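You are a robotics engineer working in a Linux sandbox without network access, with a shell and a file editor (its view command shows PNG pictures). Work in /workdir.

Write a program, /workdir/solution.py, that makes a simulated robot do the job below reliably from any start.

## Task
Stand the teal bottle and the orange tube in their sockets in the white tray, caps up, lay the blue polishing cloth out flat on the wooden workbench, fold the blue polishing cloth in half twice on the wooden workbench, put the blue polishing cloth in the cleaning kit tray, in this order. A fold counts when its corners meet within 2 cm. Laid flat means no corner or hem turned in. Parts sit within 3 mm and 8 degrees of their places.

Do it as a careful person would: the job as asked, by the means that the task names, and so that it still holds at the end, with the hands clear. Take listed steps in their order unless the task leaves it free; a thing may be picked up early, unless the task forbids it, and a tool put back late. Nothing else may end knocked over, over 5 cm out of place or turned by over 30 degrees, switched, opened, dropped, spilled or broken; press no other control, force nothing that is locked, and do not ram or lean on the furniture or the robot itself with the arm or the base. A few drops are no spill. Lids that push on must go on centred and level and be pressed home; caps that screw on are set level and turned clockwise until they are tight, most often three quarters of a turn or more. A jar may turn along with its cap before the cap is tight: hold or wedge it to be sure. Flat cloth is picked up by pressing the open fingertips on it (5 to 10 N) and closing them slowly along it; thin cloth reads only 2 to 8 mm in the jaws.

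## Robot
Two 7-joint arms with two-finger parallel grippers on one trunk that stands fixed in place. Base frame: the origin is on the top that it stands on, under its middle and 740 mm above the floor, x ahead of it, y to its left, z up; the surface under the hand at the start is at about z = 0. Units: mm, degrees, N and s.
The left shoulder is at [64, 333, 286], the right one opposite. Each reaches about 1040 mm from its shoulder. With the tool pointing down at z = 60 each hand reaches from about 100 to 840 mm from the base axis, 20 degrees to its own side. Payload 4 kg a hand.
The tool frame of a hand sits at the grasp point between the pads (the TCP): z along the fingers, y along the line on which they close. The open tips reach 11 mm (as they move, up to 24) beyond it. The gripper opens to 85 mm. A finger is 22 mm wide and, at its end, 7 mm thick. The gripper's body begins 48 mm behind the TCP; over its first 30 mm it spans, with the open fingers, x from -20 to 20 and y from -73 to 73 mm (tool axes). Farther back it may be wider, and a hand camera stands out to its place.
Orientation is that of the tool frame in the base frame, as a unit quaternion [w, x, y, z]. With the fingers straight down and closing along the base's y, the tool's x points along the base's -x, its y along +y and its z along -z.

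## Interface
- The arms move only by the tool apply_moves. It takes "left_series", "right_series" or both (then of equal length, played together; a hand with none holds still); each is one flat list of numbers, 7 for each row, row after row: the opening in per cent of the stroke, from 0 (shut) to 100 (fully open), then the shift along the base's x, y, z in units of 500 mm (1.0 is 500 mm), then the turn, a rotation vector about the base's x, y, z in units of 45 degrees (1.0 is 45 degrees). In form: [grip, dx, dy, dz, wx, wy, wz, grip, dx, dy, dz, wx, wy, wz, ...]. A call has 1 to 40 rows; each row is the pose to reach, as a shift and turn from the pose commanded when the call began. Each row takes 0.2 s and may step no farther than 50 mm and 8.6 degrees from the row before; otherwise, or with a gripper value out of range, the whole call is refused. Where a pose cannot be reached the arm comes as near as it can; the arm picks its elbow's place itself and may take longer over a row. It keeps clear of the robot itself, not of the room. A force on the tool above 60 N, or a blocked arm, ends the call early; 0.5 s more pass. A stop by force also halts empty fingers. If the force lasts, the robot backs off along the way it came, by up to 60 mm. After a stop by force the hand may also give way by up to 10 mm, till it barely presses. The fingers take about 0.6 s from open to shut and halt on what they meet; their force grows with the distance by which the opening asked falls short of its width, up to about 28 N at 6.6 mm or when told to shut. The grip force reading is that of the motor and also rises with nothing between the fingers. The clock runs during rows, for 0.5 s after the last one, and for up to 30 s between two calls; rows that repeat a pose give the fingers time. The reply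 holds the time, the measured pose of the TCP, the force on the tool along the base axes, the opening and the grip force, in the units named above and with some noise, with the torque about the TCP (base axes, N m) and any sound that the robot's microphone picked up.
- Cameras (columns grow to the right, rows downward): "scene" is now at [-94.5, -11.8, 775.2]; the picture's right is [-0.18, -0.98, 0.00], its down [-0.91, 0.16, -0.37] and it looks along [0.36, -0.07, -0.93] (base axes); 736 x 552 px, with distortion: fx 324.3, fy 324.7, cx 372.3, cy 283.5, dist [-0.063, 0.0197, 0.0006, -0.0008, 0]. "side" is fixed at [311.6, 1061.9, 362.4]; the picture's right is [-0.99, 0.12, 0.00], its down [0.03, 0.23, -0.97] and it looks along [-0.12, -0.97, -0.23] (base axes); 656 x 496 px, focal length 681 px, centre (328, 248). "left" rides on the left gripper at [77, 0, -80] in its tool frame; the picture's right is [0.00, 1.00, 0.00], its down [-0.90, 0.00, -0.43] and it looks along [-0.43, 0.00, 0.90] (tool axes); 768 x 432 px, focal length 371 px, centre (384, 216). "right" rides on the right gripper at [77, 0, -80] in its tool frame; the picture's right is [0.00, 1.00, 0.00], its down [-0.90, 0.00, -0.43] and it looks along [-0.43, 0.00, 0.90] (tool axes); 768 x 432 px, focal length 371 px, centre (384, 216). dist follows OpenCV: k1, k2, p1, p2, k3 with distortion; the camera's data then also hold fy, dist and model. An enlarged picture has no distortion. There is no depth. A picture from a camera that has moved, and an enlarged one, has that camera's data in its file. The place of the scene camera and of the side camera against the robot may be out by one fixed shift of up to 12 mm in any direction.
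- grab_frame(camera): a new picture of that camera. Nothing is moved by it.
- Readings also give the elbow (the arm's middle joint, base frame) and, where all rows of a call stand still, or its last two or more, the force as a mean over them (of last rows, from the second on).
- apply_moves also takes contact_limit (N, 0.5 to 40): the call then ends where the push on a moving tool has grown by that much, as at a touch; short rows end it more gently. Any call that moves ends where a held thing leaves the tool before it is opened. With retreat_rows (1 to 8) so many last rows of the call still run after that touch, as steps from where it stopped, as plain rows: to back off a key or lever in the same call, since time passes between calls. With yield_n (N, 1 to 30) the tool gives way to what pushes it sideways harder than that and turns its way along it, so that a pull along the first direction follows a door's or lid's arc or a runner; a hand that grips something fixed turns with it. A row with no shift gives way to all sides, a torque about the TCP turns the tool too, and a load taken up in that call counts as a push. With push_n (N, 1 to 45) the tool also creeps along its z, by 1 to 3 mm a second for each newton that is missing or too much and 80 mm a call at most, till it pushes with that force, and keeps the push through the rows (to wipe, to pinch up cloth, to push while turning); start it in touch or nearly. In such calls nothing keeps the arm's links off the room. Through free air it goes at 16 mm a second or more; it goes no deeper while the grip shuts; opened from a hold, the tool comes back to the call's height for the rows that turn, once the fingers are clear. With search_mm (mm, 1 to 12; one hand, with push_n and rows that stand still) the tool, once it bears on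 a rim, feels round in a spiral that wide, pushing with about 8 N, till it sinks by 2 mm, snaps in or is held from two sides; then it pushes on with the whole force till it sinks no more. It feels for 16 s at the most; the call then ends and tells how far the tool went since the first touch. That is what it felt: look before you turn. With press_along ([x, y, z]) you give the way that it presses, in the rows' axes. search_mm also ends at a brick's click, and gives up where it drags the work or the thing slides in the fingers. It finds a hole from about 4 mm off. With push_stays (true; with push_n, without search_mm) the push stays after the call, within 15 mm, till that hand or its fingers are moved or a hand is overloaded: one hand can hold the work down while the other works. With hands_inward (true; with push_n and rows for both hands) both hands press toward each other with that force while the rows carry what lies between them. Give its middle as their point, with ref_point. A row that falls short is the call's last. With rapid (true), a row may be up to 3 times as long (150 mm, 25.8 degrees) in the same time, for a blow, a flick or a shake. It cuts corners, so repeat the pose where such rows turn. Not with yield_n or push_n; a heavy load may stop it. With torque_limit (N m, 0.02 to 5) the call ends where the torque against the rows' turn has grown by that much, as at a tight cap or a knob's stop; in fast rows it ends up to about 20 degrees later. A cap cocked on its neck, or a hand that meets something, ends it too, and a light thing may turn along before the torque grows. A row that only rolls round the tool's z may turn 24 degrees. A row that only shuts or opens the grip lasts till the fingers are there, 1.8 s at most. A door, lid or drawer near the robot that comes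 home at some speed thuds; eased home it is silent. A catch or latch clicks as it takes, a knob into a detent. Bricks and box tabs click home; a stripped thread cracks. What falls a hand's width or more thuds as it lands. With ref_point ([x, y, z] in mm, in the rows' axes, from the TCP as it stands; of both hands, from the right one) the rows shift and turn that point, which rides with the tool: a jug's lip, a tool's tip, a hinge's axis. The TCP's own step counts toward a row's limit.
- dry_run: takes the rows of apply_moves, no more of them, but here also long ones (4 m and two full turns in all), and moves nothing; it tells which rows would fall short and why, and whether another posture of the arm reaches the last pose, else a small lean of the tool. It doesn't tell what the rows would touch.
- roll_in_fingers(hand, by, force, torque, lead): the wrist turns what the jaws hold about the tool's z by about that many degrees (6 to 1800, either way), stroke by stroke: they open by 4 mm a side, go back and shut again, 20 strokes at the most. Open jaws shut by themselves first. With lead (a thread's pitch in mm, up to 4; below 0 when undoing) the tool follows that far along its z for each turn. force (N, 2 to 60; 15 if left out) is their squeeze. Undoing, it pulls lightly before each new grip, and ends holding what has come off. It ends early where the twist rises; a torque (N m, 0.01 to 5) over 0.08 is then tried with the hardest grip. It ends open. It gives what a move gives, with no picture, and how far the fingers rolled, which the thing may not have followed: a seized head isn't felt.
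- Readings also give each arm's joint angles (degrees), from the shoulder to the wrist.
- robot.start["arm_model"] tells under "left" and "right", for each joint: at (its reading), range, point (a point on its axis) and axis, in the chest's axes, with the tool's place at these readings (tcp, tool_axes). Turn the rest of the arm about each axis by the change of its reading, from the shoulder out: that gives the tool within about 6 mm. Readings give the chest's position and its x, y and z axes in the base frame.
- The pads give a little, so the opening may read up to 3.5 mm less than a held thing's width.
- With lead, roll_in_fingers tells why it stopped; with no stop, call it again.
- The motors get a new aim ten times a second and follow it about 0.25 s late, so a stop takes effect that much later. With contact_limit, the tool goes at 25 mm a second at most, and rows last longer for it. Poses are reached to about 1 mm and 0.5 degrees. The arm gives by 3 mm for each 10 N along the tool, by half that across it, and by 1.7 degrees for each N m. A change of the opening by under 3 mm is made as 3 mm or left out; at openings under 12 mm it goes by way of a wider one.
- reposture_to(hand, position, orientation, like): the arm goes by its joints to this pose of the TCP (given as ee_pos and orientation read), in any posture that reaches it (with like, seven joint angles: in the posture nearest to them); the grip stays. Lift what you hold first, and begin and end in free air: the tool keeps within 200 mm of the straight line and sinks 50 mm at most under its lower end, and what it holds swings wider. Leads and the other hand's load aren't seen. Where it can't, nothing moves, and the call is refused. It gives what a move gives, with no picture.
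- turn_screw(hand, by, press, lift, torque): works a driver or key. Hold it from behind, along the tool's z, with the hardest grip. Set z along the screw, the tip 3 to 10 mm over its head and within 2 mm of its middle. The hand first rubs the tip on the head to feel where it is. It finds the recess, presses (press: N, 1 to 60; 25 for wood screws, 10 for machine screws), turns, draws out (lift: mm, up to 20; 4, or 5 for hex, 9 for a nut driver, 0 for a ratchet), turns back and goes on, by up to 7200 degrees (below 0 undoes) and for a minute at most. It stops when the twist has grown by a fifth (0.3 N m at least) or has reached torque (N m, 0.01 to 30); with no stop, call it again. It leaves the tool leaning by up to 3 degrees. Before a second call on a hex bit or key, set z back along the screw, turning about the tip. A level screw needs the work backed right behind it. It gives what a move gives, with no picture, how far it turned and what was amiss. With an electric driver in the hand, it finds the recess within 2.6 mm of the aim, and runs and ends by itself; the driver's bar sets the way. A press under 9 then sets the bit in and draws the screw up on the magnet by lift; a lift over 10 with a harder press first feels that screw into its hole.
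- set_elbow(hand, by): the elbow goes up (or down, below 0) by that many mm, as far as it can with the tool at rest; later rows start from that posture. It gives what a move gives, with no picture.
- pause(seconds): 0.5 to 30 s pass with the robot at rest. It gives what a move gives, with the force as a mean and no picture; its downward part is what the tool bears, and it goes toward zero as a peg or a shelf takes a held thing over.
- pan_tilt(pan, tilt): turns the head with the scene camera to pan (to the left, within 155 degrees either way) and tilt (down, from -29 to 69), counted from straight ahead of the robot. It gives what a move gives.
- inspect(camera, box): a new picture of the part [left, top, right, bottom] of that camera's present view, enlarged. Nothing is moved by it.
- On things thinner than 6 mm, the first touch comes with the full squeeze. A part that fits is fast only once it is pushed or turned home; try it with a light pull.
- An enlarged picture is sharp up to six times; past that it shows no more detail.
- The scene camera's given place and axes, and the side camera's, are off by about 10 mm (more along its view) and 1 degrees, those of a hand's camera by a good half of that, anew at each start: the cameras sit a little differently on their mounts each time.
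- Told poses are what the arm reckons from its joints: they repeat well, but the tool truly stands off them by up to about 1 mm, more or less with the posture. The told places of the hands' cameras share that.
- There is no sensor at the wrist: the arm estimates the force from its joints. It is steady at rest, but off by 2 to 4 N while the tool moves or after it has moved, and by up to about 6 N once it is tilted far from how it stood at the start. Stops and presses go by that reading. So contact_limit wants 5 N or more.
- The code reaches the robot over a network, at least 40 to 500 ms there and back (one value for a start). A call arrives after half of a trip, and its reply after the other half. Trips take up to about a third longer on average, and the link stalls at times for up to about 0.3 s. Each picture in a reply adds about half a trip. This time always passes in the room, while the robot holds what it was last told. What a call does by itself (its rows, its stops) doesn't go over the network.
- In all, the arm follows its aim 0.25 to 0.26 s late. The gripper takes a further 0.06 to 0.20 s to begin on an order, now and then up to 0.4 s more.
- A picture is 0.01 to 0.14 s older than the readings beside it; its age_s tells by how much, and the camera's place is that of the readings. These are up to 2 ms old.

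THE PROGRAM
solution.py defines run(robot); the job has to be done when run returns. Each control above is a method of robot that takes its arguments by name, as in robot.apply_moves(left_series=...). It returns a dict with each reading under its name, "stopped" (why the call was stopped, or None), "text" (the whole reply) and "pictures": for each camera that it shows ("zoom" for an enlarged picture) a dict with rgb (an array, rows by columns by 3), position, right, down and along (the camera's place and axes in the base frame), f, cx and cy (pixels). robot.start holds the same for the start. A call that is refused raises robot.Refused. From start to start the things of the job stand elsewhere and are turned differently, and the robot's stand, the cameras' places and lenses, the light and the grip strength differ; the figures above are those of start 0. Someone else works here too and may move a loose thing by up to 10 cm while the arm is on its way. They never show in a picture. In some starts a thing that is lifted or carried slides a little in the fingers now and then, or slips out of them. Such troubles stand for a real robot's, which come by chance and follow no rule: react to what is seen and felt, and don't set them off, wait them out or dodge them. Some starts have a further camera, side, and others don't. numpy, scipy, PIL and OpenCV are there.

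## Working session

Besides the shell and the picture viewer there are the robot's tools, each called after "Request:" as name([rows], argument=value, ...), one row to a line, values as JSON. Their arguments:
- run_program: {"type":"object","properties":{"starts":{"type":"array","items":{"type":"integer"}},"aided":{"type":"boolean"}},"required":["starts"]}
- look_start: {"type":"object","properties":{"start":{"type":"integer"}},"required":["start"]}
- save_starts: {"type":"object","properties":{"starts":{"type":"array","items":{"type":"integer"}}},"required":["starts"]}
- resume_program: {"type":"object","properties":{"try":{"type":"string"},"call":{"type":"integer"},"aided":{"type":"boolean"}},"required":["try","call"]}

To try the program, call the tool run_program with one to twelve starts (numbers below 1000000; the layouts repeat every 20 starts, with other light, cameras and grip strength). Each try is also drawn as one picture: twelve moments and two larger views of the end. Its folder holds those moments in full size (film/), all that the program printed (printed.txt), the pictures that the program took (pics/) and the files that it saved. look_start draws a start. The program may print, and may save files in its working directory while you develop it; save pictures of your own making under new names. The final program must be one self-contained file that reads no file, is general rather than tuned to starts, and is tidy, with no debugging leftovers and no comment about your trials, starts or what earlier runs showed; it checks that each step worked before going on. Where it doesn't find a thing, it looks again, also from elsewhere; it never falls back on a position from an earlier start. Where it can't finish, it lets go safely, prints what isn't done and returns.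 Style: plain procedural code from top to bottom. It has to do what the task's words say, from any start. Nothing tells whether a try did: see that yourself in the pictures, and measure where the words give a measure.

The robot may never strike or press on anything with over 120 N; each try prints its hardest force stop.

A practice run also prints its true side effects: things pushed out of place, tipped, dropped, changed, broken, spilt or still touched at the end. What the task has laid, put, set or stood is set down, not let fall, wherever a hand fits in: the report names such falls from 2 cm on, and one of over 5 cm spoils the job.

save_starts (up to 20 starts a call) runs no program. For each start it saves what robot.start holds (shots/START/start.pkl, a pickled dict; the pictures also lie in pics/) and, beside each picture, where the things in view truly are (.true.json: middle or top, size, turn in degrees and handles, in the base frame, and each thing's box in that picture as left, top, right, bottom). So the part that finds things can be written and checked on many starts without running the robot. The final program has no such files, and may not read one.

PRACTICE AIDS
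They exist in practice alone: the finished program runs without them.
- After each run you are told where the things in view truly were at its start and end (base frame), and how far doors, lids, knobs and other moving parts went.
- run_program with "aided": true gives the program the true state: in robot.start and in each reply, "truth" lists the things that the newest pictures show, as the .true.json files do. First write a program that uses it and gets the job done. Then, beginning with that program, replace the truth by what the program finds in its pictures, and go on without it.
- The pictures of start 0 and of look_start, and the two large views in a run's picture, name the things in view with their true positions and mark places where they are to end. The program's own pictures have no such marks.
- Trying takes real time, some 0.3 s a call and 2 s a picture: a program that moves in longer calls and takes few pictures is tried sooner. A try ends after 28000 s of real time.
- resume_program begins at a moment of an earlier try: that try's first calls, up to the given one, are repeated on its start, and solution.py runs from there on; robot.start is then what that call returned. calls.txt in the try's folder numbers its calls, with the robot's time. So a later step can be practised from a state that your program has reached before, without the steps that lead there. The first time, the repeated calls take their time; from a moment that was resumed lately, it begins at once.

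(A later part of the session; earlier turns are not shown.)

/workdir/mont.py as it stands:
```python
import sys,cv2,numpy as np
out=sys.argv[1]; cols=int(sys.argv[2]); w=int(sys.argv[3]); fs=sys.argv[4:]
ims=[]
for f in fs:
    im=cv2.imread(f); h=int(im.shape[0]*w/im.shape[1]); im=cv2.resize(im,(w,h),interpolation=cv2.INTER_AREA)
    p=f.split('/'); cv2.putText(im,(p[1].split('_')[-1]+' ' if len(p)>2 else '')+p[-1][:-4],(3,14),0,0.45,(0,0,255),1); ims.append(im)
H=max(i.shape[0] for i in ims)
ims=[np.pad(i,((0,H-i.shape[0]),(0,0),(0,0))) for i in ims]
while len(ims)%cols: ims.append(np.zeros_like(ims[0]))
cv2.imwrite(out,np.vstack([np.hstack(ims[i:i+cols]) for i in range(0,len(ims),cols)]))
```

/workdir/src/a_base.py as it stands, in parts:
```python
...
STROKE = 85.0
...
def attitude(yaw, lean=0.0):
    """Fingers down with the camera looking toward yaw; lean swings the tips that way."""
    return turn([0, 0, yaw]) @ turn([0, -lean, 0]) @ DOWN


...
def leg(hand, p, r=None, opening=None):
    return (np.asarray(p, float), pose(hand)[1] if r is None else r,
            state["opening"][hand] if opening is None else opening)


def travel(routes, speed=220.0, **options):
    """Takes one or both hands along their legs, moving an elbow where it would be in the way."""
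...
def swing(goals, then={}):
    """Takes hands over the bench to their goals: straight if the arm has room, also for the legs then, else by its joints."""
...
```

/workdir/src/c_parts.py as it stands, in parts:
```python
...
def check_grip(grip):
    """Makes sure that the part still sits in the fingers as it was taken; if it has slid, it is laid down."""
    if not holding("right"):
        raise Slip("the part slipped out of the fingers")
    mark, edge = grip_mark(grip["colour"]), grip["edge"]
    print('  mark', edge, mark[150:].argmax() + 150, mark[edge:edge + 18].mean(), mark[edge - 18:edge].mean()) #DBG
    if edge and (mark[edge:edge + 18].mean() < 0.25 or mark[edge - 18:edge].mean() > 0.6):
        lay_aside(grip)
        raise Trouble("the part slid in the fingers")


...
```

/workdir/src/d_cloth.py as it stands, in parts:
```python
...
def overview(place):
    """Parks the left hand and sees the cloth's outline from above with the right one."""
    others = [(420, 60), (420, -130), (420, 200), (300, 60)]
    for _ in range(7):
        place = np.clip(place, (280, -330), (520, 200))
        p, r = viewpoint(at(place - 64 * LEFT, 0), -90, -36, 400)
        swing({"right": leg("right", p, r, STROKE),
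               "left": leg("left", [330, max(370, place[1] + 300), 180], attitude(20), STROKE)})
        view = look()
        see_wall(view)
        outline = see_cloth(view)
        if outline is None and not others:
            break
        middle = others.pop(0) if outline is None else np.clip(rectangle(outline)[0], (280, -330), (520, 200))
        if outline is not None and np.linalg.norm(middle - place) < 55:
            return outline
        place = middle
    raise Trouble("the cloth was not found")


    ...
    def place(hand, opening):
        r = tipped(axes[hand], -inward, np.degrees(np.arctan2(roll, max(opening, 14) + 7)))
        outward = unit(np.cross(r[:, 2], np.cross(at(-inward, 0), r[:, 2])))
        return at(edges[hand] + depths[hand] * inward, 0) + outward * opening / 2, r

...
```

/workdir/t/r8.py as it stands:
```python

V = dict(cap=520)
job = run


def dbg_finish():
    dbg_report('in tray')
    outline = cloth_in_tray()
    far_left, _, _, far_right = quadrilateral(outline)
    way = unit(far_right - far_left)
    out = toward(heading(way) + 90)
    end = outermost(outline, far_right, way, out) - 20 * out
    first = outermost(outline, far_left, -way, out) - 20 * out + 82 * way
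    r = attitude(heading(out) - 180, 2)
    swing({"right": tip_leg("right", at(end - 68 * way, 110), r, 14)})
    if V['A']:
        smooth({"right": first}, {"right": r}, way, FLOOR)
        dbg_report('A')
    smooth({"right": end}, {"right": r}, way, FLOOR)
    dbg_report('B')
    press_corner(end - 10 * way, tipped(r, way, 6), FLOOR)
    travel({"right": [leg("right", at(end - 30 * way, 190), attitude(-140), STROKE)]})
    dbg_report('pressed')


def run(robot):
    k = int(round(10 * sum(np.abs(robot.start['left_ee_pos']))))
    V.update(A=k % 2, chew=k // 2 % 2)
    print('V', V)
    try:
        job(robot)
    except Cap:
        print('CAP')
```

```bash
cd /workdir; python3 - <<'E'
f='src/d_cloth.py'; s=open(f).read()
a='''        swing({"right": leg("right", p, r, STROKE),
               "left": leg("left", [330, max(370, place[1] + 300), 180], attitude(20), STROKE)})
'''
b='''        goals = {"right": (p, r, STROKE), "left": leg("left", [330, max(370, place[1] + 300), 180], attitude(20), STROKE)}
        try:
            travel({hand: [goal] for hand, goal in goals.items()})
        except Trouble:
            swing(goals)
'''
assert a in s; open(f,'w').write(s.replace(a,b))
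f='src/c_parts.py'; s=open(f).read()
s=s.replace("mark[edge - 18:edge].mean()) #DBG","mark[max(0, edge - 18):edge + 1].mean()) #DBG"); open(f,'w').write(s)
E
./mk.sh t/r8.py; cd /tmp; for k in 41 43 57 77; do for H in 20 -20 170; do H=$H python3 /workdir/t/fake9.py $k | grep -E '^(==|END|While|Stop|Not|The|relaid|Stand)' | tr '\n' ';'; echo; done; done
```

```text
== teal 57;== orange 89;== spread 26;== fold_once 22;== fold_again 35;== put_away 37;The job is done.;END 261 (0.6, 'right', 91) rep 17 elbows 14 troubles 0 short 0;
== teal 57;== orange 89;== spread 26;== fold_once 22;== fold_again 35;== put_away 37;The job is done.;END 261 (0.6, 'right', 91) rep 17 elbows 14 troubles 0 short 0;
== teal 57;== orange 89;== spread 26;== fold_once 22;== fold_again 35;== put_away 37;The job is done.;END 261 (0.6, 'right', 91) rep 17 elbows 14 troubles 0 short 0;
== teal 57;== orange 89;== spread 28;== fold_once 22;== fold_again 35;== put_away 36;The job is done.;END 271 (0.6, 'right', 178) rep 17 elbows 15 troubles 0 short 0;
== teal 57;== orange 89;== spread 28;== fold_once 22;== fold_again 35;== put_away 36;The job is done.;END 271 (0.6, 'right', 178) rep 17 elbows 15 troubles 0 short 0;
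== teal 57;== orange 89;== spread 28;== fold_once 22;== fold_again 35;== put_away 36;The job is done.;END 271 (0.6, 'right', 178) rep 17 elbows 15 troubles 0 short 0;
== teal 57;== orange 89;== spread 26;== fold_once 22;== fold_again 35;== put_away 42;The job is done.;END 270 (0.9, 'right', 94) rep 18 elbows 16 troubles 0 short 0;
== teal 57;== orange 89;== spread 26;== fold_once 22;== fold_again 35;== put_away 42;The job is done.;END 270 (0.9, 'right', 94) rep 18 elbows 16 troubles 0 short 0;
== teal 57;== orange 89;== spread 26;== fold_once 22;== fold_again 35;== put_away 42;The job is done.;END 270 (0.1, 'right', 38) rep 18 elbows 16 troubles 0 short 0;
== teal 57;== orange 89;== spread 26;== fold_once 22;== fold_again 35;== put_away 40;The job is done.;END 268 (0.9, 'right', 94) rep 17 elbows 16 troubles 0 short 0;
== teal 57;== orange 89;== spread 26;== fold_once 22;== fold_again 35;== put_away 40;The job is done.;END 268 (0.9, 'right', 94) rep 17 elbows 16 troubles 0 short 0;
== teal 57;== orange 89;== spread 26;== fold_once 22;== fold_again 35;== put_away 40;The job is done.;END 268 (0.0, 'right', 38) rep 17 elbows 16 troubles 0 short 0;
```

Request:
run_program(starts=[24,55,57,43,60,61,62,64,65,66,67,68], aided=true)

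```text
start 24: the program did not end by itself; ended at 55 s after 18 calls; force stops 0; side effects: none; picture: runs/044_start24/film.png
truly, at the start (base frame, mm): teal mist bottle middle [468.0, -188.0, 16.0], turned -97.0 degrees; orange swab tube middle [330.0, -205.0, 9.0], turned 0.0 degrees; blue polishing cloth middle [364.0, 90.0, 16.0], its own corners [[296.0, 162.0, 13.0], [351.0, 89.0, 1.0], [385.0, -76.0, 1.0], [431.0, 176.0, 1.0]], 36% lying open; wooden workbench top [339.0, -135.0, 0.0], turned 90.0 degrees; cleaning kit tray top [340.0, -353.0, 4.0], turned 90.0 degrees; cleaning kit tray middle [340.0, -385.0, 15.0], turned -90.0 degrees
truly, at the end (base frame, mm): teal mist bottle middle [468.0, -188.0, 16.0], turned -97.0 degrees; orange swab tube middle [330.0, -205.0, 9.0], turned 0.0 degrees; blue polishing cloth middle [364.0, 90.0, 16.0], its own corners [[296.0, 162.0, 13.0], [351.0, 89.0, 1.0], [385.0, -76.0, 1.0], [431.0, 176.0, 1.0]], 36% lying open; wooden workbench top [339.0, -135.0, 0.0], turned 90.0 degrees; cleaning kit tray top [340.0, -353.0, 4.0], turned 90.0 degrees; cleaning kit tray middle [340.0, -385.0, 15.0], turned -90.0 degrees; purple t-shirt middle [469.0, -717.0, 44.0], its own corners (two of the hem, then the upper outer ends) [[562.0, -709.0, 4.0], [458.0, -736.0, 2.0], [549.0, -589.0, 12.0], [537.0, -777.0, 1.0]], the middle of its top edge [358.0, -686.0, 4.0], 12% lying open
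V {'cap': 520, 'A': 1, 'chew': 1}

start 55: the program ran to its end; ended at 346 s after 167 calls; force stops 0; side effects: none; picture: runs/044_start55/film.png
truly, at the start (base frame, mm): teal mist bottle middle [464.0, -209.0, 16.0], turned -90.0 degrees; orange swab tube middle [330.0, -205.0, 9.0], turned 0.0 degrees; blue polishing cloth middle [364.0, 90.0, 16.0], its own corners [[296.0, 162.0, 13.0], [351.0, 89.0, 1.0], [385.0, -76.0, 1.0], [431.0, 176.0, 1.0]], 36% lying open; wooden workbench top [339.0, -135.0, 0.0], turned 90.0 degrees; cleaning kit tray top [340.0, -353.0, 4.0], turned 90.0 degrees; cleaning kit tray middle [340.0, -385.0, 15.0], turned -90.0 degrees
truly, at the end (base frame, mm): teal mist bottle middle [297.0, -490.0, 58.0], turned -17.0 degrees; orange swab tube middle [388.0, -492.0, 36.0], turned -18.0 degrees; blue polishing cloth middle [337.0, -369.0, 8.0], its own corners [[397.0, -430.0, 17.0], [385.0, -457.0, 5.0], [386.0, -458.0, 5.0], [377.0, -445.0, 17.0]], 26% lying open; wooden workbench top [339.0, -135.0, 0.0], turned 90.0 degrees; cleaning kit tray top [339.0, -357.0, 4.0], turned 89.0 degrees; cleaning kit tray middle [339.0, -389.0, 15.0], turned -91.0 degrees; purple t-shirt middle [469.0, -717.0, 44.0], its own corners (two of the hem, then the upper outer ends) [[562.0, -709.0, 4.0], [458.0, -736.0, 2.0], [549.0, -589.0, 12.0], [537.0, -777.0, 1.0]], the middle of its top edge [358.0, -686.0, 4.0], 12% lying open
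V {'cap': 520, 'A': 1, 'chew': 1}
left [-0.2 -0.2 -0.9]
stands teal [0.41 1.  ]
left [ 0.1 -0.2 -0.7]
stands orange [0.28 1.  ]
shape [131. 140. 326. 178.] 43 wall 742
shape [285. 288. 289. 291.] 10 wall 742
flat 292 198 2 282 -95 5 568 -100 1 570 175 2 sides 279 293 286 275 open 0.97 top 13.0
shape [297. 145. 294. 147.] 8 wall 742
half L -2 -9 1 R 1 -4 0 at 480 186 478 -105
held [3.5, 2.3]
shape [155. 149. 145. 145.] 4 wall 742
quarters x -1 0 -1 -5 y 1 0 -10 -1 z 15 1 1 12 = 11 / 17 t255
held [7.5, 4.9]
Thang x 8 0 5 -2 y -24 0 -5 -23 z 76 35 40 60 = 25 / 48 t294
reach 78
shape [146. 146. 135. 146.] 6 wall 742
in tray x 4 0 1 -7 y 26 0 -2 13 z 18 5 5 16 = 28 / 31 t310
reach 78
shape [145. 146. 135. 146.] 6 wall 742
A x 7 0 1 -9 y 23 0 0 12 z 18 5 6 18 = 24 / 27 t325
B x 11 0 0 -9 y 27 0 -1 12 z 18 5 5 17 = 30 / 32 t331
pressed x 12 0 1 -8 y 27 0 -1 12 z 17 5 5 17 = 30 / 32 t336
stands teal [0.35 1.  ]
stands orange [0.2 1. ]
The job is done.

start 57: the program ran to its end; ended at 350 s after 156 calls; force stops 0; side effects: none; picture: runs/044_start57/film.png
truly, at the start (base frame, mm): teal mist bottle middle [364.0, -238.0, 16.0], turned -89.0 degrees; orange swab tube middle [280.0, -255.0, 9.0], turned 0.0 degrees; blue polishing cloth middle [314.0, 40.0, 16.0], its own corners [[246.0, 112.0, 13.0], [301.0, 39.0, 1.0], [335.0, -127.0, 1.0], [381.0, 125.0, 1.0]], 36% lying open; wooden workbench top [289.0, -185.0, 0.0], turned 90.0 degrees; cleaning kit tray top [290.0, -404.0, 4.0], turned 90.0 degrees; cleaning kit tray middle [290.0, -435.0, 15.0], turned -90.0 degrees
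truly, at the end (base frame, mm): teal mist bottle middle [250.0, -538.0, 58.0], turned -14.0 degrees; orange swab tube middle [340.0, -538.0, 36.0], turned -16.0 degrees; blue polishing cloth middle [291.0, -394.0, 9.0], its own corners [[350.0, -463.0, 17.0], [341.0, -443.0, 5.0], [358.0, -460.0, 5.0], [353.0, -463.0, 10.0]], 24% lying open; wooden workbench top [289.0, -185.0, 0.0], turned 90.0 degrees; cleaning kit tray top [290.0, -404.0, 4.0], turned 90.0 degrees; cleaning kit tray middle [290.0, -436.0, 15.0], turned -90.0 degrees; purple t-shirt middle [418.0, -768.0, 44.0], its own corners (two of the hem, then the upper outer ends) [[512.0, -760.0, 4.0], [408.0, -787.0, 2.0], [499.0, -639.0, 12.0], [487.0, -827.0, 1.0]], the middle of its top edge [308.0, -736.0, 4.0], 12% lying open
V {'cap': 520, 'A': 0, 'chew': 0}
left [-0.5  0.3 -0.9]
stands teal [0.41 1.  ]
left [ 0.1  0.1 -1.2]
stands orange [0.28 1.  ]
shape [128. 134. 321. 185.] 52 wall 694
shape [286. 287. 287. 291.] 9 wall 694
flat 296 189 1 284 -103 6 566 -121 10 570 163 1 sides 275 292 283 284 open 0.97 top 15.0
shape [297. 145. 288. 146.] 7 wall 694
half L -1 -10 1 R -5 -9 7 at 476 175 479 -118
held [6.3, 3.6]
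chewed [2.7, 3.1]
shape [149. 147. 151. 148.] 8 wall 694
quarters x -14 0 -1 -9 y -15 0 -9 -18 z 10 1 1 5 = 20 / 22 t261
held [7.1, 12.4]
Thang x 21 0 20 15 y -33 0 -17 -28 z 57 48 47 49 = 39 / 40 t303
reach 78
shape [136. 147. 131. 144.] 5 wall 694
in tray x 9 0 18 13 y -20 0 -17 -20 z 17 5 5 11 = 24 / 25 t319
reach 77
shape [136. 147. 131. 144.] 5 wall 694
B x 9 0 17 12 y -20 0 -17 -20 z 17 5 5 10 = 24 / 25 t334
pressed x 9 0 17 12 y -20 0 -17 -20 z 17 5 5 10 = 24 / 25 t339
stands teal [0.41 1.  ]
stands orange [0.28 1.  ]
The job is done.

start 43: the program did not end by itself; ended at 33 s after 12 calls; force stops 0; side effects: none; picture: runs/044_start43/film.png
truly, at the start (base frame, mm): teal mist bottle middle [437.0, -155.0, 16.0], turned -85.0 degrees; orange swab tube middle [330.0, -155.0, 9.0], turned 0.0 degrees; blue polishing cloth middle [364.0, 140.0, 16.0], its own corners [[296.0, 212.0, 13.0], [351.0, 139.0, 1.0], [385.0, -26.0, 1.0], [430.0, 226.0, 1.0]], 36% lying open; wooden workbench top [339.0, -85.0, 0.0], turned 90.0 degrees; cleaning kit tray top [340.0, -303.0, 4.0], turned 90.0 degrees; cleaning kit tray middle [340.0, -335.0, 15.0], turned -90.0 degrees
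truly, at the end (base frame, mm): teal mist bottle middle [437.0, -155.0, 16.0], turned -85.0 degrees; orange swab tube middle [330.0, -155.0, 9.0], turned 0.0 degrees; blue polishing cloth middle [364.0, 140.0, 16.0], its own corners [[296.0, 212.0, 13.0], [351.0, 139.0, 1.0], [385.0, -26.0, 1.0], [430.0, 226.0, 1.0]], 36% lying open; wooden workbench top [339.0, -85.0, 0.0], turned 90.0 degrees; cleaning kit tray top [340.0, -303.0, 4.0], turned 90.0 degrees; purple t-shirt middle [469.0, -667.0, 44.0], its own corners (two of the hem, then the upper outer ends) [[562.0, -659.0, 4.0], [458.0, -686.0, 2.0], [549.0, -539.0, 12.0], [537.0, -727.0, 1.0]], the middle of its top edge [358.0, -636.0, 4.0], 12% lying open; cleaning kit tray middle [340.0, -335.0, 15.0], turned -90.0 degrees
V {'cap': 520, 'A': 1, 'chew': 1}

start 60: the program ran to its end; ended at 334 s after 166 calls; force stops 0; side effects: none; picture: runs/044_start60/film.png
truly, at the start (base frame, mm): teal mist bottle middle [478.0, -210.0, 16.0], turned -84.0 degrees; orange swab tube middle [330.0, -205.0, 9.0], turned 0.0 degrees; blue polishing cloth middle [364.0, 90.0, 16.0], its own corners [[296.0, 162.0, 13.0], [351.0, 89.0, 1.0], [385.0, -76.0, 1.0], [431.0, 176.0, 1.0]], 36% lying open; wooden workbench top [339.0, -135.0, 0.0], turned 90.0 degrees; cleaning kit tray top [340.0, -353.0, 4.0], turned 90.0 degrees; cleaning kit tray middle [340.0, -385.0, 15.0], turned -90.0 degrees
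truly, at the end (base frame, mm): teal mist bottle middle [300.0, -492.0, 58.0], turned -16.0 degrees; orange swab tube middle [390.0, -492.0, 36.0], turned -17.0 degrees; blue polishing cloth middle [337.0, -394.0, 11.0], its own corners [[332.0, -468.0, 49.0], [363.0, -458.0, 9.0], [362.0, -459.0, 15.0], [352.0, -459.0, 13.0]], 23% lying open; wooden workbench top [339.0, -135.0, 0.0], turned 90.0 degrees; cleaning kit tray top [341.0, -358.0, 4.0], turned 90.0 degrees; cleaning kit tray middle [341.0, -390.0, 15.0], turned -90.0 degrees; purple t-shirt middle [469.0, -717.0, 44.0], its own corners (two of the hem, then the upper outer ends) [[562.0, -709.0, 4.0], [458.0, -736.0, 2.0], [549.0, -589.0, 12.0], [537.0, -777.0, 1.0]], the middle of its top edge [358.0, -686.0, 4.0], 12% lying open
V {'cap': 520, 'A': 1, 'chew': 0}
left [ 0.1 -0.2  0.1]
stands teal [0.41 1.  ]
left [ 0.1 -0.1 -0.9]
stands orange [0.3 1. ]
shape [132. 143. 329. 178.] 42 wall 744
shape [286. 287. 289. 293.] 9 wall 744
flat 289 196 2 284 -96 7 567 -108 1 565 176 1 sides 277 292 283 284 open 0.97 top 13.0
shape [300. 145. 290. 147.] 8 wall 744
half L -5 -12 1 R -5 -9 0 at 478 188 479 -105
held [4.3, 3.6]
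shape [151. 146. 141. 147.] 4 wall 744
quarters x -10 0 0 -4 y -8 0 -10 -3 z 12 1 1 10 = 12 / 16 t245
held [7.2, 12.1]
Thang x 3 0 -1 2 y -31 0 -21 -24 z 57 36 41 55 = 31 / 37 t285
reach 86
shape [126. 147. 145. 145.] 5 wall 744
in tray x 3 0 14 9 y -20 0 -14 -10 z 18 5 5 11 = 20 / 24 t300
reach 87
shape [126. 147. 145. 145.] 6 wall 744
A x -8 0 7 -2 y -18 0 -18 -18 z 27 5 5 10 = 19 / 29 t314
B x -15 0 -2 -11 y 1 0 0 0 z 40 10 16 14 = 15 / 33 t320
pressed x -31 0 -1 -11 y -10 0 -1 -1 z 49 9 15 13 = 32 / 51 t324
stands teal [0.39 1.  ]
stands orange [0.24 1.  ]
The job is done.

start 61: the program did not end by itself; ended at 54 s after 18 calls; force stops 0; side effects: none; picture: runs/044_start61/film.png
truly, at the start (base frame, mm): teal mist bottle middle [441.0, -202.0, 16.0], turned -94.0 degrees; orange swab tube middle [330.0, -205.0, 9.0], turned 0.0 degrees; blue polishing cloth middle [364.0, 90.0, 16.0], its own corners [[296.0, 162.0, 13.0], [351.0, 89.0, 1.0], [385.0, -77.0, 1.0], [431.0, 175.0, 1.0]], 36% lying open; wooden workbench top [339.0, -135.0, 0.0], turned 90.0 degrees; cleaning kit tray top [340.0, -354.0, 4.0], turned 90.0 degrees; cleaning kit tray middle [340.0, -385.0, 15.0], turned -90.0 degrees
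truly, at the end (base frame, mm): teal mist bottle middle [441.0, -202.0, 16.0], turned -94.0 degrees; orange swab tube middle [330.0, -205.0, 9.0], turned 0.0 degrees; blue polishing cloth middle [364.0, 90.0, 16.0], its own corners [[296.0, 162.0, 13.0], [351.0, 89.0, 1.0], [385.0, -77.0, 1.0], [431.0, 175.0, 1.0]], 36% lying open; wooden workbench top [339.0, -135.0, 0.0], turned 90.0 degrees; cleaning kit tray top [340.0, -354.0, 4.0], turned 90.0 degrees; cleaning kit tray middle [340.0, -385.0, 15.0], turned -90.0 degrees; purple t-shirt middle [468.0, -718.0, 44.0], its own corners (two of the hem, then the upper outer ends) [[562.0, -710.0, 4.0], [458.0, -737.0, 2.0], [549.0, -589.0, 12.0], [537.0, -777.0, 1.0]], the middle of its top edge [358.0, -686.0, 4.0], 12% lying open
V {'cap': 520, 'A': 0, 'chew': 0}

start 62: the program ran to its end; ended at 370 s after 164 calls; force stops 0; side effects: none; picture: runs/044_start62/film.png
truly, at the start (base frame, mm): teal mist bottle middle [444.0, -187.0, 16.0], turned -95.0 degrees; orange swab tube middle [330.0, -205.0, 9.0], turned 0.0 degrees; blue polishing cloth middle [364.0, 90.0, 16.0], its own corners [[296.0, 162.0, 13.0], [351.0, 89.0, 1.0], [385.0, -76.0, 1.0], [431.0, 176.0, 1.0]], 36% lying open; wooden workbench top [339.0, -135.0, 0.0], turned 90.0 degrees; cleaning kit tray top [340.0, -353.0, 4.0], turned 90.0 degrees; cleaning kit tray middle [340.0, -385.0, 15.0], turned -90.0 degrees
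truly, at the end (base frame, mm): teal mist bottle middle [301.0, -487.0, 58.0], turned -14.0 degrees; orange swab tube middle [390.0, -487.0, 36.0], turned -16.0 degrees; blue polishing cloth middle [343.0, -339.0, 10.0], its own corners [[420.0, -375.0, 19.0], [399.0, -392.0, 5.0], [417.0, -406.0, 5.0], [411.0, -392.0, 14.0]], 25% lying open; wooden workbench top [339.0, -135.0, 0.0], turned 90.0 degrees; cleaning kit tray top [341.0, -354.0, 4.0], turned 90.0 degrees; cleaning kit tray middle [341.0, -385.0, 15.0], turned -90.0 degrees; purple t-shirt middle [469.0, -717.0, 44.0], its own corners (two of the hem, then the upper outer ends) [[562.0, -709.0, 4.0], [458.0, -736.0, 2.0], [549.0, -589.0, 12.0], [537.0, -777.0, 1.0]], the middle of its top edge [358.0, -686.0, 4.0], 12% lying open
V {'cap': 520, 'A': 0, 'chew': 1}
left [ 0.7 -0.4 -2.3]
stands teal [0.38 1.  ]
left [-0.5 -0.3 -1. ]
stands orange [0.29 1.  ]
shape [132. 145. 329. 176.] 41 wall 744
shape [285. 287. 289. 293.] 9 wall 744
flat 296 202 5 283 -91 5 567 -109 1 569 174 2 sides 274 293 285 283 open 0.96 top 15.0
shape [299. 147. 290. 147.] 8 wall 744
half L 0 -11 1 R -1 -8 0 at 476 185 476 -110
held [2.6, 4.8]
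shape [153. 147. 147. 147.] 6 wall 744
quarters x 4 0 0 2 y 5 0 -7 2 z 16 1 1 8 = 12 / 19 t271
held [3.5, 9.9]
chewed [3.5, 9.6]
chewed [3.5, 9.6]
chewed [3.5, 9.6]
Thang x 15 0 3 3 y -33 0 -15 -21 z 75 33 33 53 = 36 / 55 t322
reach 83
shape [131. 149. 148. 145.] 8 wall 744
in tray x 21 0 18 11 y 18 0 -15 0 z 21 5 5 15 = 33 / 36 t338
reach 82
shape [131. 149. 148. 145.] 8 wall 744
B x 21 0 18 12 y 17 0 -14 0 z 19 5 5 15 = 31 / 34 t353
pressed x 21 0 18 12 y 17 0 -14 0 z 19 5 5 14 = 31 / 34 t358
stands teal [0.39 1.  ]
stands orange [0.27 1.  ]
The job is done.

start 64: the program ran to its end; ended at 314 s after 151 calls; force stops 0; side effects: none; picture: runs/044_start64/film.png
truly, at the start (base frame, mm): teal mist bottle middle [468.0, -188.0, 16.0], turned -97.0 degrees; orange swab tube middle [330.0, -205.0, 9.0], turned 0.0 degrees; blue polishing cloth middle [364.0, 90.0, 16.0], its own corners [[296.0, 162.0, 13.0], [351.0, 89.0, 1.0], [385.0, -77.0, 1.0], [431.0, 175.0, 1.0]], 36% lying open; wooden workbench top [339.0, -135.0, 0.0], turned 90.0 degrees; cleaning kit tray top [340.0, -354.0, 4.0], turned 90.0 degrees; cleaning kit tray middle [340.0, -385.0, 15.0], turned -90.0 degrees
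truly, at the end (base frame, mm): teal mist bottle middle [301.0, -488.0, 58.0], turned -15.0 degrees; orange swab tube middle [391.0, -489.0, 36.0], turned -17.0 degrees; blue polishing cloth middle [340.0, -348.0, 11.0], its own corners [[413.0, -406.0, 20.0], [374.0, -387.0, 5.0], [403.0, -419.0, 5.0], [395.0, -419.0, 13.0]], 22% lying open; wooden workbench top [339.0, -135.0, 0.0], turned 90.0 degrees; cleaning kit tray top [341.0, -355.0, 4.0], turned 90.0 degrees; cleaning kit tray middle [341.0, -386.0, 15.0], turned -90.0 degrees; purple t-shirt middle [468.0, -718.0, 44.0], its own corners (two of the hem, then the upper outer ends) [[562.0, -710.0, 4.0], [458.0, -737.0, 2.0], [549.0, -589.0, 12.0], [537.0, -777.0, 1.0]], the middle of its top edge [358.0, -686.0, 4.0], 12% lying open
V {'cap': 520, 'A': 1, 'chew': 0}
left [ 0.3  0.3 -0.1]
stands teal [0.39 1.  ]
left [ 0.4 -0.1 -1.5]
stands orange [0.31 1.  ]
shape [133. 147. 328. 173.] 36 wall 744
shape [288. 289. 288. 291.] 11 wall 744
flat 297 196 1 287 -97 6 572 -112 1 572 172 1 sides 276 293 285 284 open 0.97 top 14.0
shape [299. 145. 294. 146.] 8 wall 744
half L -4 -11 1 R -3 -6 0 at 478 188 480 -104
held [2.9, 4.8]
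shape [149. 147. 148. 145.] 6 wall 744
quarters x -5 0 -3 -8 y -16 0 -10 -14 z 12 1 1 5 = 16 / 20 t257
held [3.1, 10.1]
Thang x 42 0 28 21 y -39 0 -25 -35 z 55 27 32 38 = 57 / 63 t295
While trying to put it in the tray: stopped in row 3 (left hand): the held thing left the tool; the commanded pose is now the measured one
Stopping here: an arm fell short of its pose
Not done: put it in the tray

start 65: the program did not end by itself; ended at 52 s after 20 calls; force stops 0; side effects: none; picture: runs/044_start65/film.png
truly, at the start (base frame, mm): teal mist bottle middle [422.0, -195.0, 16.0], turned -93.0 degrees; orange swab tube middle [330.0, -205.0, 9.0], turned 0.0 degrees; blue polishing cloth middle [364.0, 90.0, 16.0], its own corners [[296.0, 162.0, 13.0], [351.0, 89.0, 1.0], [385.0, -76.0, 1.0], [431.0, 176.0, 1.0]], 36% lying open; wooden workbench top [339.0, -135.0, 0.0], turned 90.0 degrees; cleaning kit tray top [340.0, -353.0, 4.0], turned 90.0 degrees; cleaning kit tray middle [340.0, -385.0, 15.0], turned -90.0 degrees
truly, at the end (base frame, mm): teal mist bottle middle [422.0, -195.0, 16.0], turned -93.0 degrees; orange swab tube middle [330.0, -205.0, 9.0], turned 0.0 degrees; blue polishing cloth middle [364.0, 90.0, 16.0], its own corners [[296.0, 162.0, 13.0], [351.0, 89.0, 1.0], [385.0, -76.0, 1.0], [431.0, 176.0, 1.0]], 36% lying open; wooden workbench top [339.0, -135.0, 0.0], turned 90.0 degrees; cleaning kit tray top [340.0, -353.0, 4.0], turned 90.0 degrees; cleaning kit tray middle [340.0, -385.0, 15.0], turned -90.0 degrees; purple t-shirt middle [469.0, -717.0, 44.0], its own corners (two of the hem, then the upper outer ends) [[562.0, -709.0, 4.0], [458.0, -736.0, 2.0], [549.0, -589.0, 12.0], [537.0, -777.0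, 1.0]], the middle of its top edge [358.0, -686.0, 4.0], 12% lying open
V {'cap': 520, 'A': 1, 'chew': 1}

start 66: the program ran to its end; ended at 391 s after 170 calls; force stops 0; side effects: none; picture: runs/044_start66/film.png
truly, at the start (base frame, mm): teal mist bottle middle [459.0, -197.0, 16.0], turned -87.0 degrees; orange swab tube middle [330.0, -205.0, 9.0], turned 0.0 degrees; blue polishing cloth middle [364.0, 90.0, 16.0], its own corners [[296.0, 162.0, 13.0], [351.0, 89.0, 1.0], [385.0, -76.0, 1.0], [431.0, 176.0, 1.0]], 36% lying open; wooden workbench top [339.0, -135.0, 0.0], turned 90.0 degrees; cleaning kit tray top [340.0, -353.0, 4.0], turned 90.0 degrees; cleaning kit tray middle [340.0, -385.0, 15.0], turned -90.0 degrees
truly, at the end (base frame, mm): teal mist bottle middle [300.0, -487.0, 58.0], turned -16.0 degrees; orange swab tube middle [390.0, -487.0, 36.0], turned -16.0 degrees; blue polishing cloth middle [343.0, -347.0, 9.0], its own corners [[397.0, -415.0, 17.0], [412.0, -414.0, 5.0], [410.0, -416.0, 7.0], [400.0, -415.0, 16.0]], 24% lying open; wooden workbench top [339.0, -135.0, 0.0], turned 90.0 degrees; cleaning kit tray top [340.0, -353.0, 4.0], turned 90.0 degrees; cleaning kit tray middle [340.0, -385.0, 15.0], turned -90.0 degrees; purple t-shirt middle [469.0, -717.0, 44.0], its own corners (two of the hem, then the upper outer ends) [[562.0, -709.0, 4.0], [458.0, -736.0, 2.0], [549.0, -589.0, 12.0], [537.0, -777.0, 1.0]], the middle of its top edge [358.0, -686.0, 4.0], 12% lying open
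V {'cap': 520, 'A': 0, 'chew': 1}
left [ 0.2  0.2 -1.9]
stands teal [0.39 1.  ]
left [ 0.   0.  -1.2]
stands orange [0.27 1.  ]
shape [131. 143. 326. 175.] 40 wall 742
shape [286. 286. 288. 293.] 12 wall 742
flat 302 207 1 281 -87 1 567 -110 6 573 174 1 sides 273 295 287 284 open 0.97 top 13.0
shape [297. 144. 293. 146.] 7 wall 742
half L -5 -11 1 R -4 -9 4 at 479 187 479 -105
held [3.2, 3.7]
While trying to fold it in half again: stopped in row 3 (left hand): the held thing left the tool; the commanded pose is now the measured one
shape [144. 146. 153. 150.] 6 wall 742
quarters x -18 0 -2 -11 y -19 0 -9 -12 z 15 1 3 12 = 26 / 29 t287
held [11.3, 9.9]
chewed [10.3, 10.3]
chewed [10.3, 10.3]
chewed [9.9, 9.9]
Thang x -14 0 0 -16 y -14 0 -3 -13 z 61 52 53 60 = 20 / 22 t339
reach 78
shape [134. 151. 134. 151.] 4 wall 742
in tray x -15 0 -2 -15 y 2 0 -2 2 z 19 5 8 17 = 15 / 20 t356
reach 79
shape [134. 151. 134. 151.] 5 wall 742
B x -15 0 -2 -14 y -1 0 -3 0 z 18 5 8 17 = 15 / 19 t373
pressed x -15 0 -2 -12 y -1 0 -2 -1 z 17 5 7 16 = 15 / 19 t379
stands teal [0.4 1. ]
stands orange [0.26 1.  ]
The job is done.

start 67: the program did not end by itself; ended at 44 s after 14 calls; force stops 0; side effects: none; picture: runs/044_start67/film.png
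truly, at the start (base frame, mm): teal mist bottle middle [467.0, -185.0, 16.0], turned -71.0 degrees; orange swab tube middle [330.0, -205.0, 9.0], turned 0.0 degrees; blue polishing cloth middle [364.0, 90.0, 16.0], its own corners [[296.0, 162.0, 13.0], [351.0, 89.0, 1.0], [385.0, -77.0, 1.0], [431.0, 175.0, 1.0]], 36% lying open; wooden workbench top [339.0, -135.0, 0.0], turned 90.0 degrees; cleaning kit tray top [340.0, -354.0, 4.0], turned 90.0 degrees
truly, at the end (base frame, mm): teal mist bottle middle [467.0, -185.0, 16.0], turned -71.0 degrees; orange swab tube middle [330.0, -205.0, 9.0], turned 0.0 degrees; blue polishing cloth middle [364.0, 90.0, 16.0], its own corners [[296.0, 162.0, 13.0], [351.0, 89.0, 1.0], [385.0, -77.0, 1.0], [431.0, 175.0, 1.0]], 36% lying open; wooden workbench top [339.0, -135.0, 0.0], turned 90.0 degrees; cleaning kit tray top [340.0, -354.0, 4.0], turned 90.0 degrees; cleaning kit tray middle [340.0, -385.0, 15.0], turned -90.0 degrees; purple t-shirt middle [468.0, -718.0, 44.0], its own corners (two of the hem, then the upper outer ends) [[562.0, -710.0, 4.0], [458.0, -737.0, 2.0], [549.0, -589.0, 12.0], [537.0, -777.0, 1.0]], the middle of its top edge [358.0, -686.0, 4.0], 12% lying open
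V {'cap': 520, 'A': 1, 'chew': 1}

start 68: the program ran to its end; ended at 369 s after 152 calls; force stops 0; side effects: none; picture: runs/044_start68/film.png
truly, at the start (base frame, mm): teal mist bottle middle [463.0, -199.0, 16.0], turned -87.0 degrees; orange swab tube middle [330.0, -205.0, 9.0], turned 0.0 degrees; blue polishing cloth middle [364.0, 90.0, 16.0], its own corners [[296.0, 162.0, 13.0], [351.0, 89.0, 1.0], [385.0, -76.0, 1.0], [431.0, 176.0, 1.0]], 36% lying open; wooden workbench top [339.0, -135.0, 0.0], turned 90.0 degrees; cleaning kit tray top [340.0, -353.0, 4.0], turned 90.0 degrees; cleaning kit tray middle [340.0, -385.0, 15.0], turned -90.0 degrees
truly, at the end (base frame, mm): teal mist bottle middle [299.0, -487.0, 58.0], turned -14.0 degrees; orange swab tube middle [389.0, -488.0, 36.0], turned -16.0 degrees; blue polishing cloth middle [339.0, -335.0, 12.0], its own corners [[405.0, -391.0, 19.0], [395.0, -368.0, 5.0], [417.0, -380.0, 6.0], [408.0, -386.0, 10.0]], 21% lying open; wooden workbench top [339.0, -135.0, 0.0], turned 90.0 degrees; cleaning kit tray top [339.0, -354.0, 4.0], turned 90.0 degrees; cleaning kit tray middle [339.0, -386.0, 15.0], turned -90.0 degrees; purple t-shirt middle [469.0, -717.0, 44.0], its own corners (two of the hem, then the upper outer ends) [[562.0, -709.0, 4.0], [458.0, -736.0, 2.0], [549.0, -589.0, 12.0], [537.0, -777.0, 1.0]], the middle of its top edge [358.0, -686.0, 4.0], 12% lying open
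V {'cap': 520, 'A': 1, 'chew': 0}
left [ 0.4 -0.5 -1.9]
stands teal [0.4 1. ]
left [-0.4 -0.2 -0.1]
stands orange [0.24 1.  ]
shape [ 74. 145. 328. 206.] 69 wall 744
shape [289. 286. 287. 292.] 10 wall 744
flat 304 212 5 283 -80 6 562 -107 11 567 171 1 sides 266 293 280 278 open 0.96 top 14.0
shape [298. 145. 289. 147.] 7 wall 744
half L -2 -11 1 R -4 -8 7 at 478 186 477 -108
held [10.4, 3.6]
chewed [10.1, 3.6]
chewed [9.5, 3.6]
chewed [3.1, 3.6]
shape [150. 149. 141. 145.] 3 wall 744
quarters x -5 0 -1 -4 y -4 0 -9 -8 z 15 1 3 7 = 9 / 15 t299
held [3.9, 8.4]
Thang x 9 0 12 3 y -35 0 -23 -30 z 71 48 51 57 = 36 / 42 t345
reach 77
shape [107. 147. 132. 148.] 11 wall 744
Stopping here: the cloth is not lying folded in the tray
Not done: put it in the tray
```

```bash
cd /workdir; for k in 24 43 61 65 67; do echo "== $k"; cat runs/044_start$k/printed.txt | tail -5; tail -4 runs/044_start$k/log.txt | cut -c1-200; tail -3 runs/044_start$k/calls.txt; ls runs/044_start$k; done
```

```text
== 24
V {'cap': 520, 'A': 1, 'chew': 1}
  t55 r p[ 376 -506  168] g85.1 F[1 0 2] el475 
  PART teal m [468.0, -188.0, 16.0] -97.0 90
  PART orange [330.0, -205.0, 9.0] 0.0 89
  TRUTH [[296, 162, 13], [351, 89, 1], [385, -76, 1], [431, 176, 1]] open 0.36 top 52.0
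16 53.6 s reposture_to
17 54.7 s apply_moves
18 55.1 s grab_frame
calls.txt
film
film.png
log.txt
pics
printed.txt
solution.py
== 43
V {'cap': 520, 'A': 1, 'chew': 1}
  PART teal m [437.0, -155.0, 16.0] -85.0 90
  PART orange [330.0, -155.0, 9.0] 0.0 89
  TRUTH [[296, 212, 13], [351, 139, 1], [385, -26, 1], [430, 226, 1]] open 0.36 top 52.0
  ring 0 [ 307.8 -428.6   30. ] 2.71
10 27.5 s grab_frame
11 32.1 s apply_moves
12 32.5 s grab_frame
calls.txt
film
film.png
log.txt
pics
printed.txt
solution.py
== 61
V {'cap': 520, 'A': 0, 'chew': 0}
  t53 r p[ 382 -505  168] g85.3 F[-1 -1  2] el473 
  PART teal m [441.0, -202.0, 16.0] -94.0 90
  PART orange [330.0, -205.0, 9.0] 0.0 89
  TRUTH [[296, 162, 13], [351, 89, 1], [385, -77, 1], [431, 175, 1]] open 0.36 top 52.0
16 52.0 s reposture_to
17 53.2 s apply_moves
18 53.7 s grab_frame
calls.txt
film
film.png
log.txt
pics
printed.txt
solution.py
== 65
V {'cap': 520, 'A': 1, 'chew': 1}
  t52 r p[ 339 -544  282] g85.2 F[1 0 0] el429 
  PART teal m [422.0, -195.0, 16.0] -93.0 90
  PART orange [330.0, -205.0, 9.0] 0.0 89
  TRUTH [[296, 162, 13], [351, 89, 1], [385, -76, 1], [431, 176, 1]] open 0.36 top 52.0
18 47.3 s grab_frame
19 51.5 s apply_moves
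20 51.9 s grab_frame
calls.txt
film
film.png
log.txt
pics
printed.txt
solution.py
== 67
V {'cap': 520, 'A': 1, 'chew': 1}
  PART teal m [467.0, -185.0, 16.0] -71.0 90
  PART orange [330.0, -205.0, 9.0] 0.0 89
  TRUTH [[296, 162, 13], [351, 89, 1], [385, -77, 1], [431, 175, 1]] open 0.36 top 52.0
  ring 0 [ 297.1 -482.5   30. ] 2.7
12 39.2 s grab_frame
13 43.3 s apply_moves
14 43.4 s grab_frame
calls.txt
film
film.png
log.txt
pics
printed.txt
solution.py
```

```bash
cd /workdir; grep -v -E 'PART' runs/044_start64/log.txt | tail -42 | cut -c1-260
```

```text
  t265 r p[ 308 -446  245] g84.7 F[1 0 0] el536 
  t265 r p[ 308 -446  245] g84.7 F[1 0 0] el536 
  TRUTH [[475, -135, 12], [480, -119, 1], [477, -129, 1], [472, -133, 5]] open 0.26 top 16.0
  tray [ 340.1 -386.7] 0.0 268 209
  reposture -15 69 -99 96 68 96 -54 got -15 65 -95 96 65 92 -52
  t276 r p[ 462 -133  175] g84.7 F[ 0 -1 -1] el468 
  t278 r p[ 462 -134  170] g70.1 F[ 0 -1  0] el468 l p[338  99 150] g70.1 F[ 1 -2 -1] el512 
  t281 l p[359 -20  76] g70.1 F[ 0  0 -2] el459 r p[465 -23  76] g70.1 F[ 1 -2 -2] el420 
  TRUTH [[475, -135, 12], [480, -119, 1], [477, -129, 1], [472, -133, 5]] open 0.26 top 16.0
  unmoved 0.000
  t282 l p[360 -21  24] g70.1 F[ 0 -1 -2] el425 r p[464 -23  23] g70.1 F[ 0 -2  0] el388 
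  t288 l p[361 -22  27] g3.1 F[ 2  2 11] el430 r p[465 -23  27] g10.1 F[-2 -3 13] el394 
held [3.1, 10.1]
  t290 l p[ 351 -108  161] g3.1 F[ 0  0 -2] el476 r p[ 457 -110  160] g10.1 F[-2 -1  0] el500 
  elbow right -50 6 12
  t294 l p[ 320 -259  164] g3.1 F[-1  0  0] el458 r p[ 426 -258  163] g10.1 F[-2 -2  1] el522 
  t296 l p[ 287 -408  161] g3.1 F[ 0  0 -2] el417 r p[ 393 -410  161] g10.1 F[-2 -1  0] el530 
  TRUTH [[409, -424, 55], [367, -385, 27], [395, -410, 32], [388, -420, 38]] open 0.08 top 172.0
Thang x 42 0 28 21 y -39 0 -25 -35 z 55 27 32 38 = 57 / 63 t295
  t300 l p[ 287 -288   35] g3.1 F[ 2  0 -1] el376 r p[ 393 -287   35] g10.1 F[-2 -2  0] el419 
  t302 l p[ 287 -310   27] g45.1 F[0 3 8] el366 r p[ 393 -309   27] g45.1 F[0 0 4] el415 
  t304 l p[ 287 -306   77] g43.9 F[ 1 -1 -1] el399 r p[ 393 -307   82] g44.9 F[ 1 -1 -1] el456 stopped in row 3 (left hand): the held thing left the tool; the commanded pose is now the measured one
While trying to put it in the tray: stopped in row 3 (left hand): the held thing left the tool; the commanded pose is now the measured one
  t305 l p[ 287 -306   78] g69.1 F[ 0 -1 -1] el399 
  t306 r p[ 392 -307   82] g69.6 F[ 1 -1  0] el456 
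  t308 l p[ 287 -307  189] g69.1 F[-1 -1 -1] el440 
  SHORT right 14 1 [ -47.   59. -100.  116.   57.   85.  -70.]  degrees)
right joints allow a turn about the tool's z of: [80.0, 0.0]
chest position: [-0.0, -0.0, 285.9]
chest axes: [[1.0, 0.0, 0.0], [0.0, 1.0, 0.0], [0.0, 0.0, 1.0]]
head pan, tilt: [-11.8, 68.4]
  t310 r p[ 393 -308  176] g69.6 F[-1 -2  0] el509 
  SHORT right 98 93 [ -47.   59. -100.  116.   57.   85.  -70.]  degrees)
right joints allow a turn about the tool's z of: [80.0, 0.0]
chest position: [-0.0, -0.0, 285.9]
chest axes: [[1.0, 0.0, 0.0], [0.0, 1.0, 0.0], [0.0, 0.0, 1.0]]
head pan, tilt: [-11.8, 68.4]
  t311 r p[ 393 -307  176] g85.2 F[ 0 -2  0] el509 
Stopping here: an arm fell short of its pose
  t313 l p[ 287 -307  189] g85.2 F[-1 -1 -1] el440 
  t314 r p[ 393 -307  176] g85.2 F[ 0 -2  0] el509 
Not done: put it in the tray
```

```bash
cd /workdir; free -m; nproc; cat /sys/fs/cgroup/memory.max /sys/fs/cgroup/memory.events 2>/dev/null; dmesg 2>/dev/null | tail -5; F=""; for k in 55 57 60 62 64 66 68; do d=runs/044_start$k; t=$(grep -E '^Thang' $d/log.txt | sed 's/.* t//'); echo $k $t $(grep grab $d/calls.txt | tail -12 | awk '{printf "%s:%s ", $1, $2}'); echo $(ls $d/pics | grep right.png | tail -12 | cut -c1-3); done
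```

```text
               total        used        free      shared  buff/cache   available
Mem:            3984         321        3725          13         122        3663
Swap:              0           0           0
2
55 294 110:218.6 114:225.2 128:256.0 131:265.3 135:279.8 142:294.5 149:311.1 151:312.2 157:325.8 161:331.6 164:336.2 167:346.0
134 138 154 158 163 170 179 181 187 192 195 199
57 303 90:193.2 100:213.4 104:219.9 120:261.9 123:270.6 128:289.1 135:303.8 142:319.8 144:321.1 150:335.0 153:339.9 156:350.2
111 123 127 146 150 156 164 172 174 180 184 187
60 285 110:209.5 113:213.9 127:245.6 130:253.4 135:269.7 142:285.4 148:300.5 150:301.5 156:314.6 160:320.1 163:324.6 166:334.4
134 137 153 157 163 171 178 180 186 191 194 197
62 322 98:204.6 108:230.0 112:236.5 126:271.4 129:280.0 134:298.1 144:323.1 150:338.7 152:340.2 158:354.1 161:358.9 164:369.4
121 133 137 153 157 163 174 181 183 190 193 197
64 295 63:134.8 69:144.9 79:156.2 81:159.8 96:193.0 99:197.1 109:215.9 113:222.4 127:257.3 130:265.5 134:280.8 141:296.0
079 086 097 100 118 121 133 137 153 157 162 170
66 339 107:237.1 110:242.7 129:286.1 131:288.3 134:297.5 139:315.7 149:340.3 156:357.2 158:359.0 164:373.9 167:379.4 170:390.3
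133 136 158 160 164 170 181 189 191 198 201 205
68 345 77:176.7 79:181.1 94:220.0 96:223.7 106:246.4 110:253.8 127:299.7 130:308.9 135:328.9 142:346.1 148:363.5 150:366.6
098 100 119 121 133 137 157 161 167 175 182 184
```

```bash
cd /workdir; R=runs/044_start; python3 mont.py v/a.png 3 640 ${R}55/pics/154_right.png ${R}55/pics/170_right.png ${R}55/pics/179_right.png ${R}57/pics/146_right.png ${R}57/pics/164_right.png ${R}57/pics/172_right.png ${R}60/pics/153_right.png ${R}60/pics/171_right.png ${R}60/pics/178_right.png ${R}62/pics/153_right.png ${R}62/pics/174_right.png ${R}62/pics/181_right.png ${R}68/pics/157_right.png ${R}68/pics/175_right.png ${R}68/pics/182_right.png
```

```text
(no output)
```

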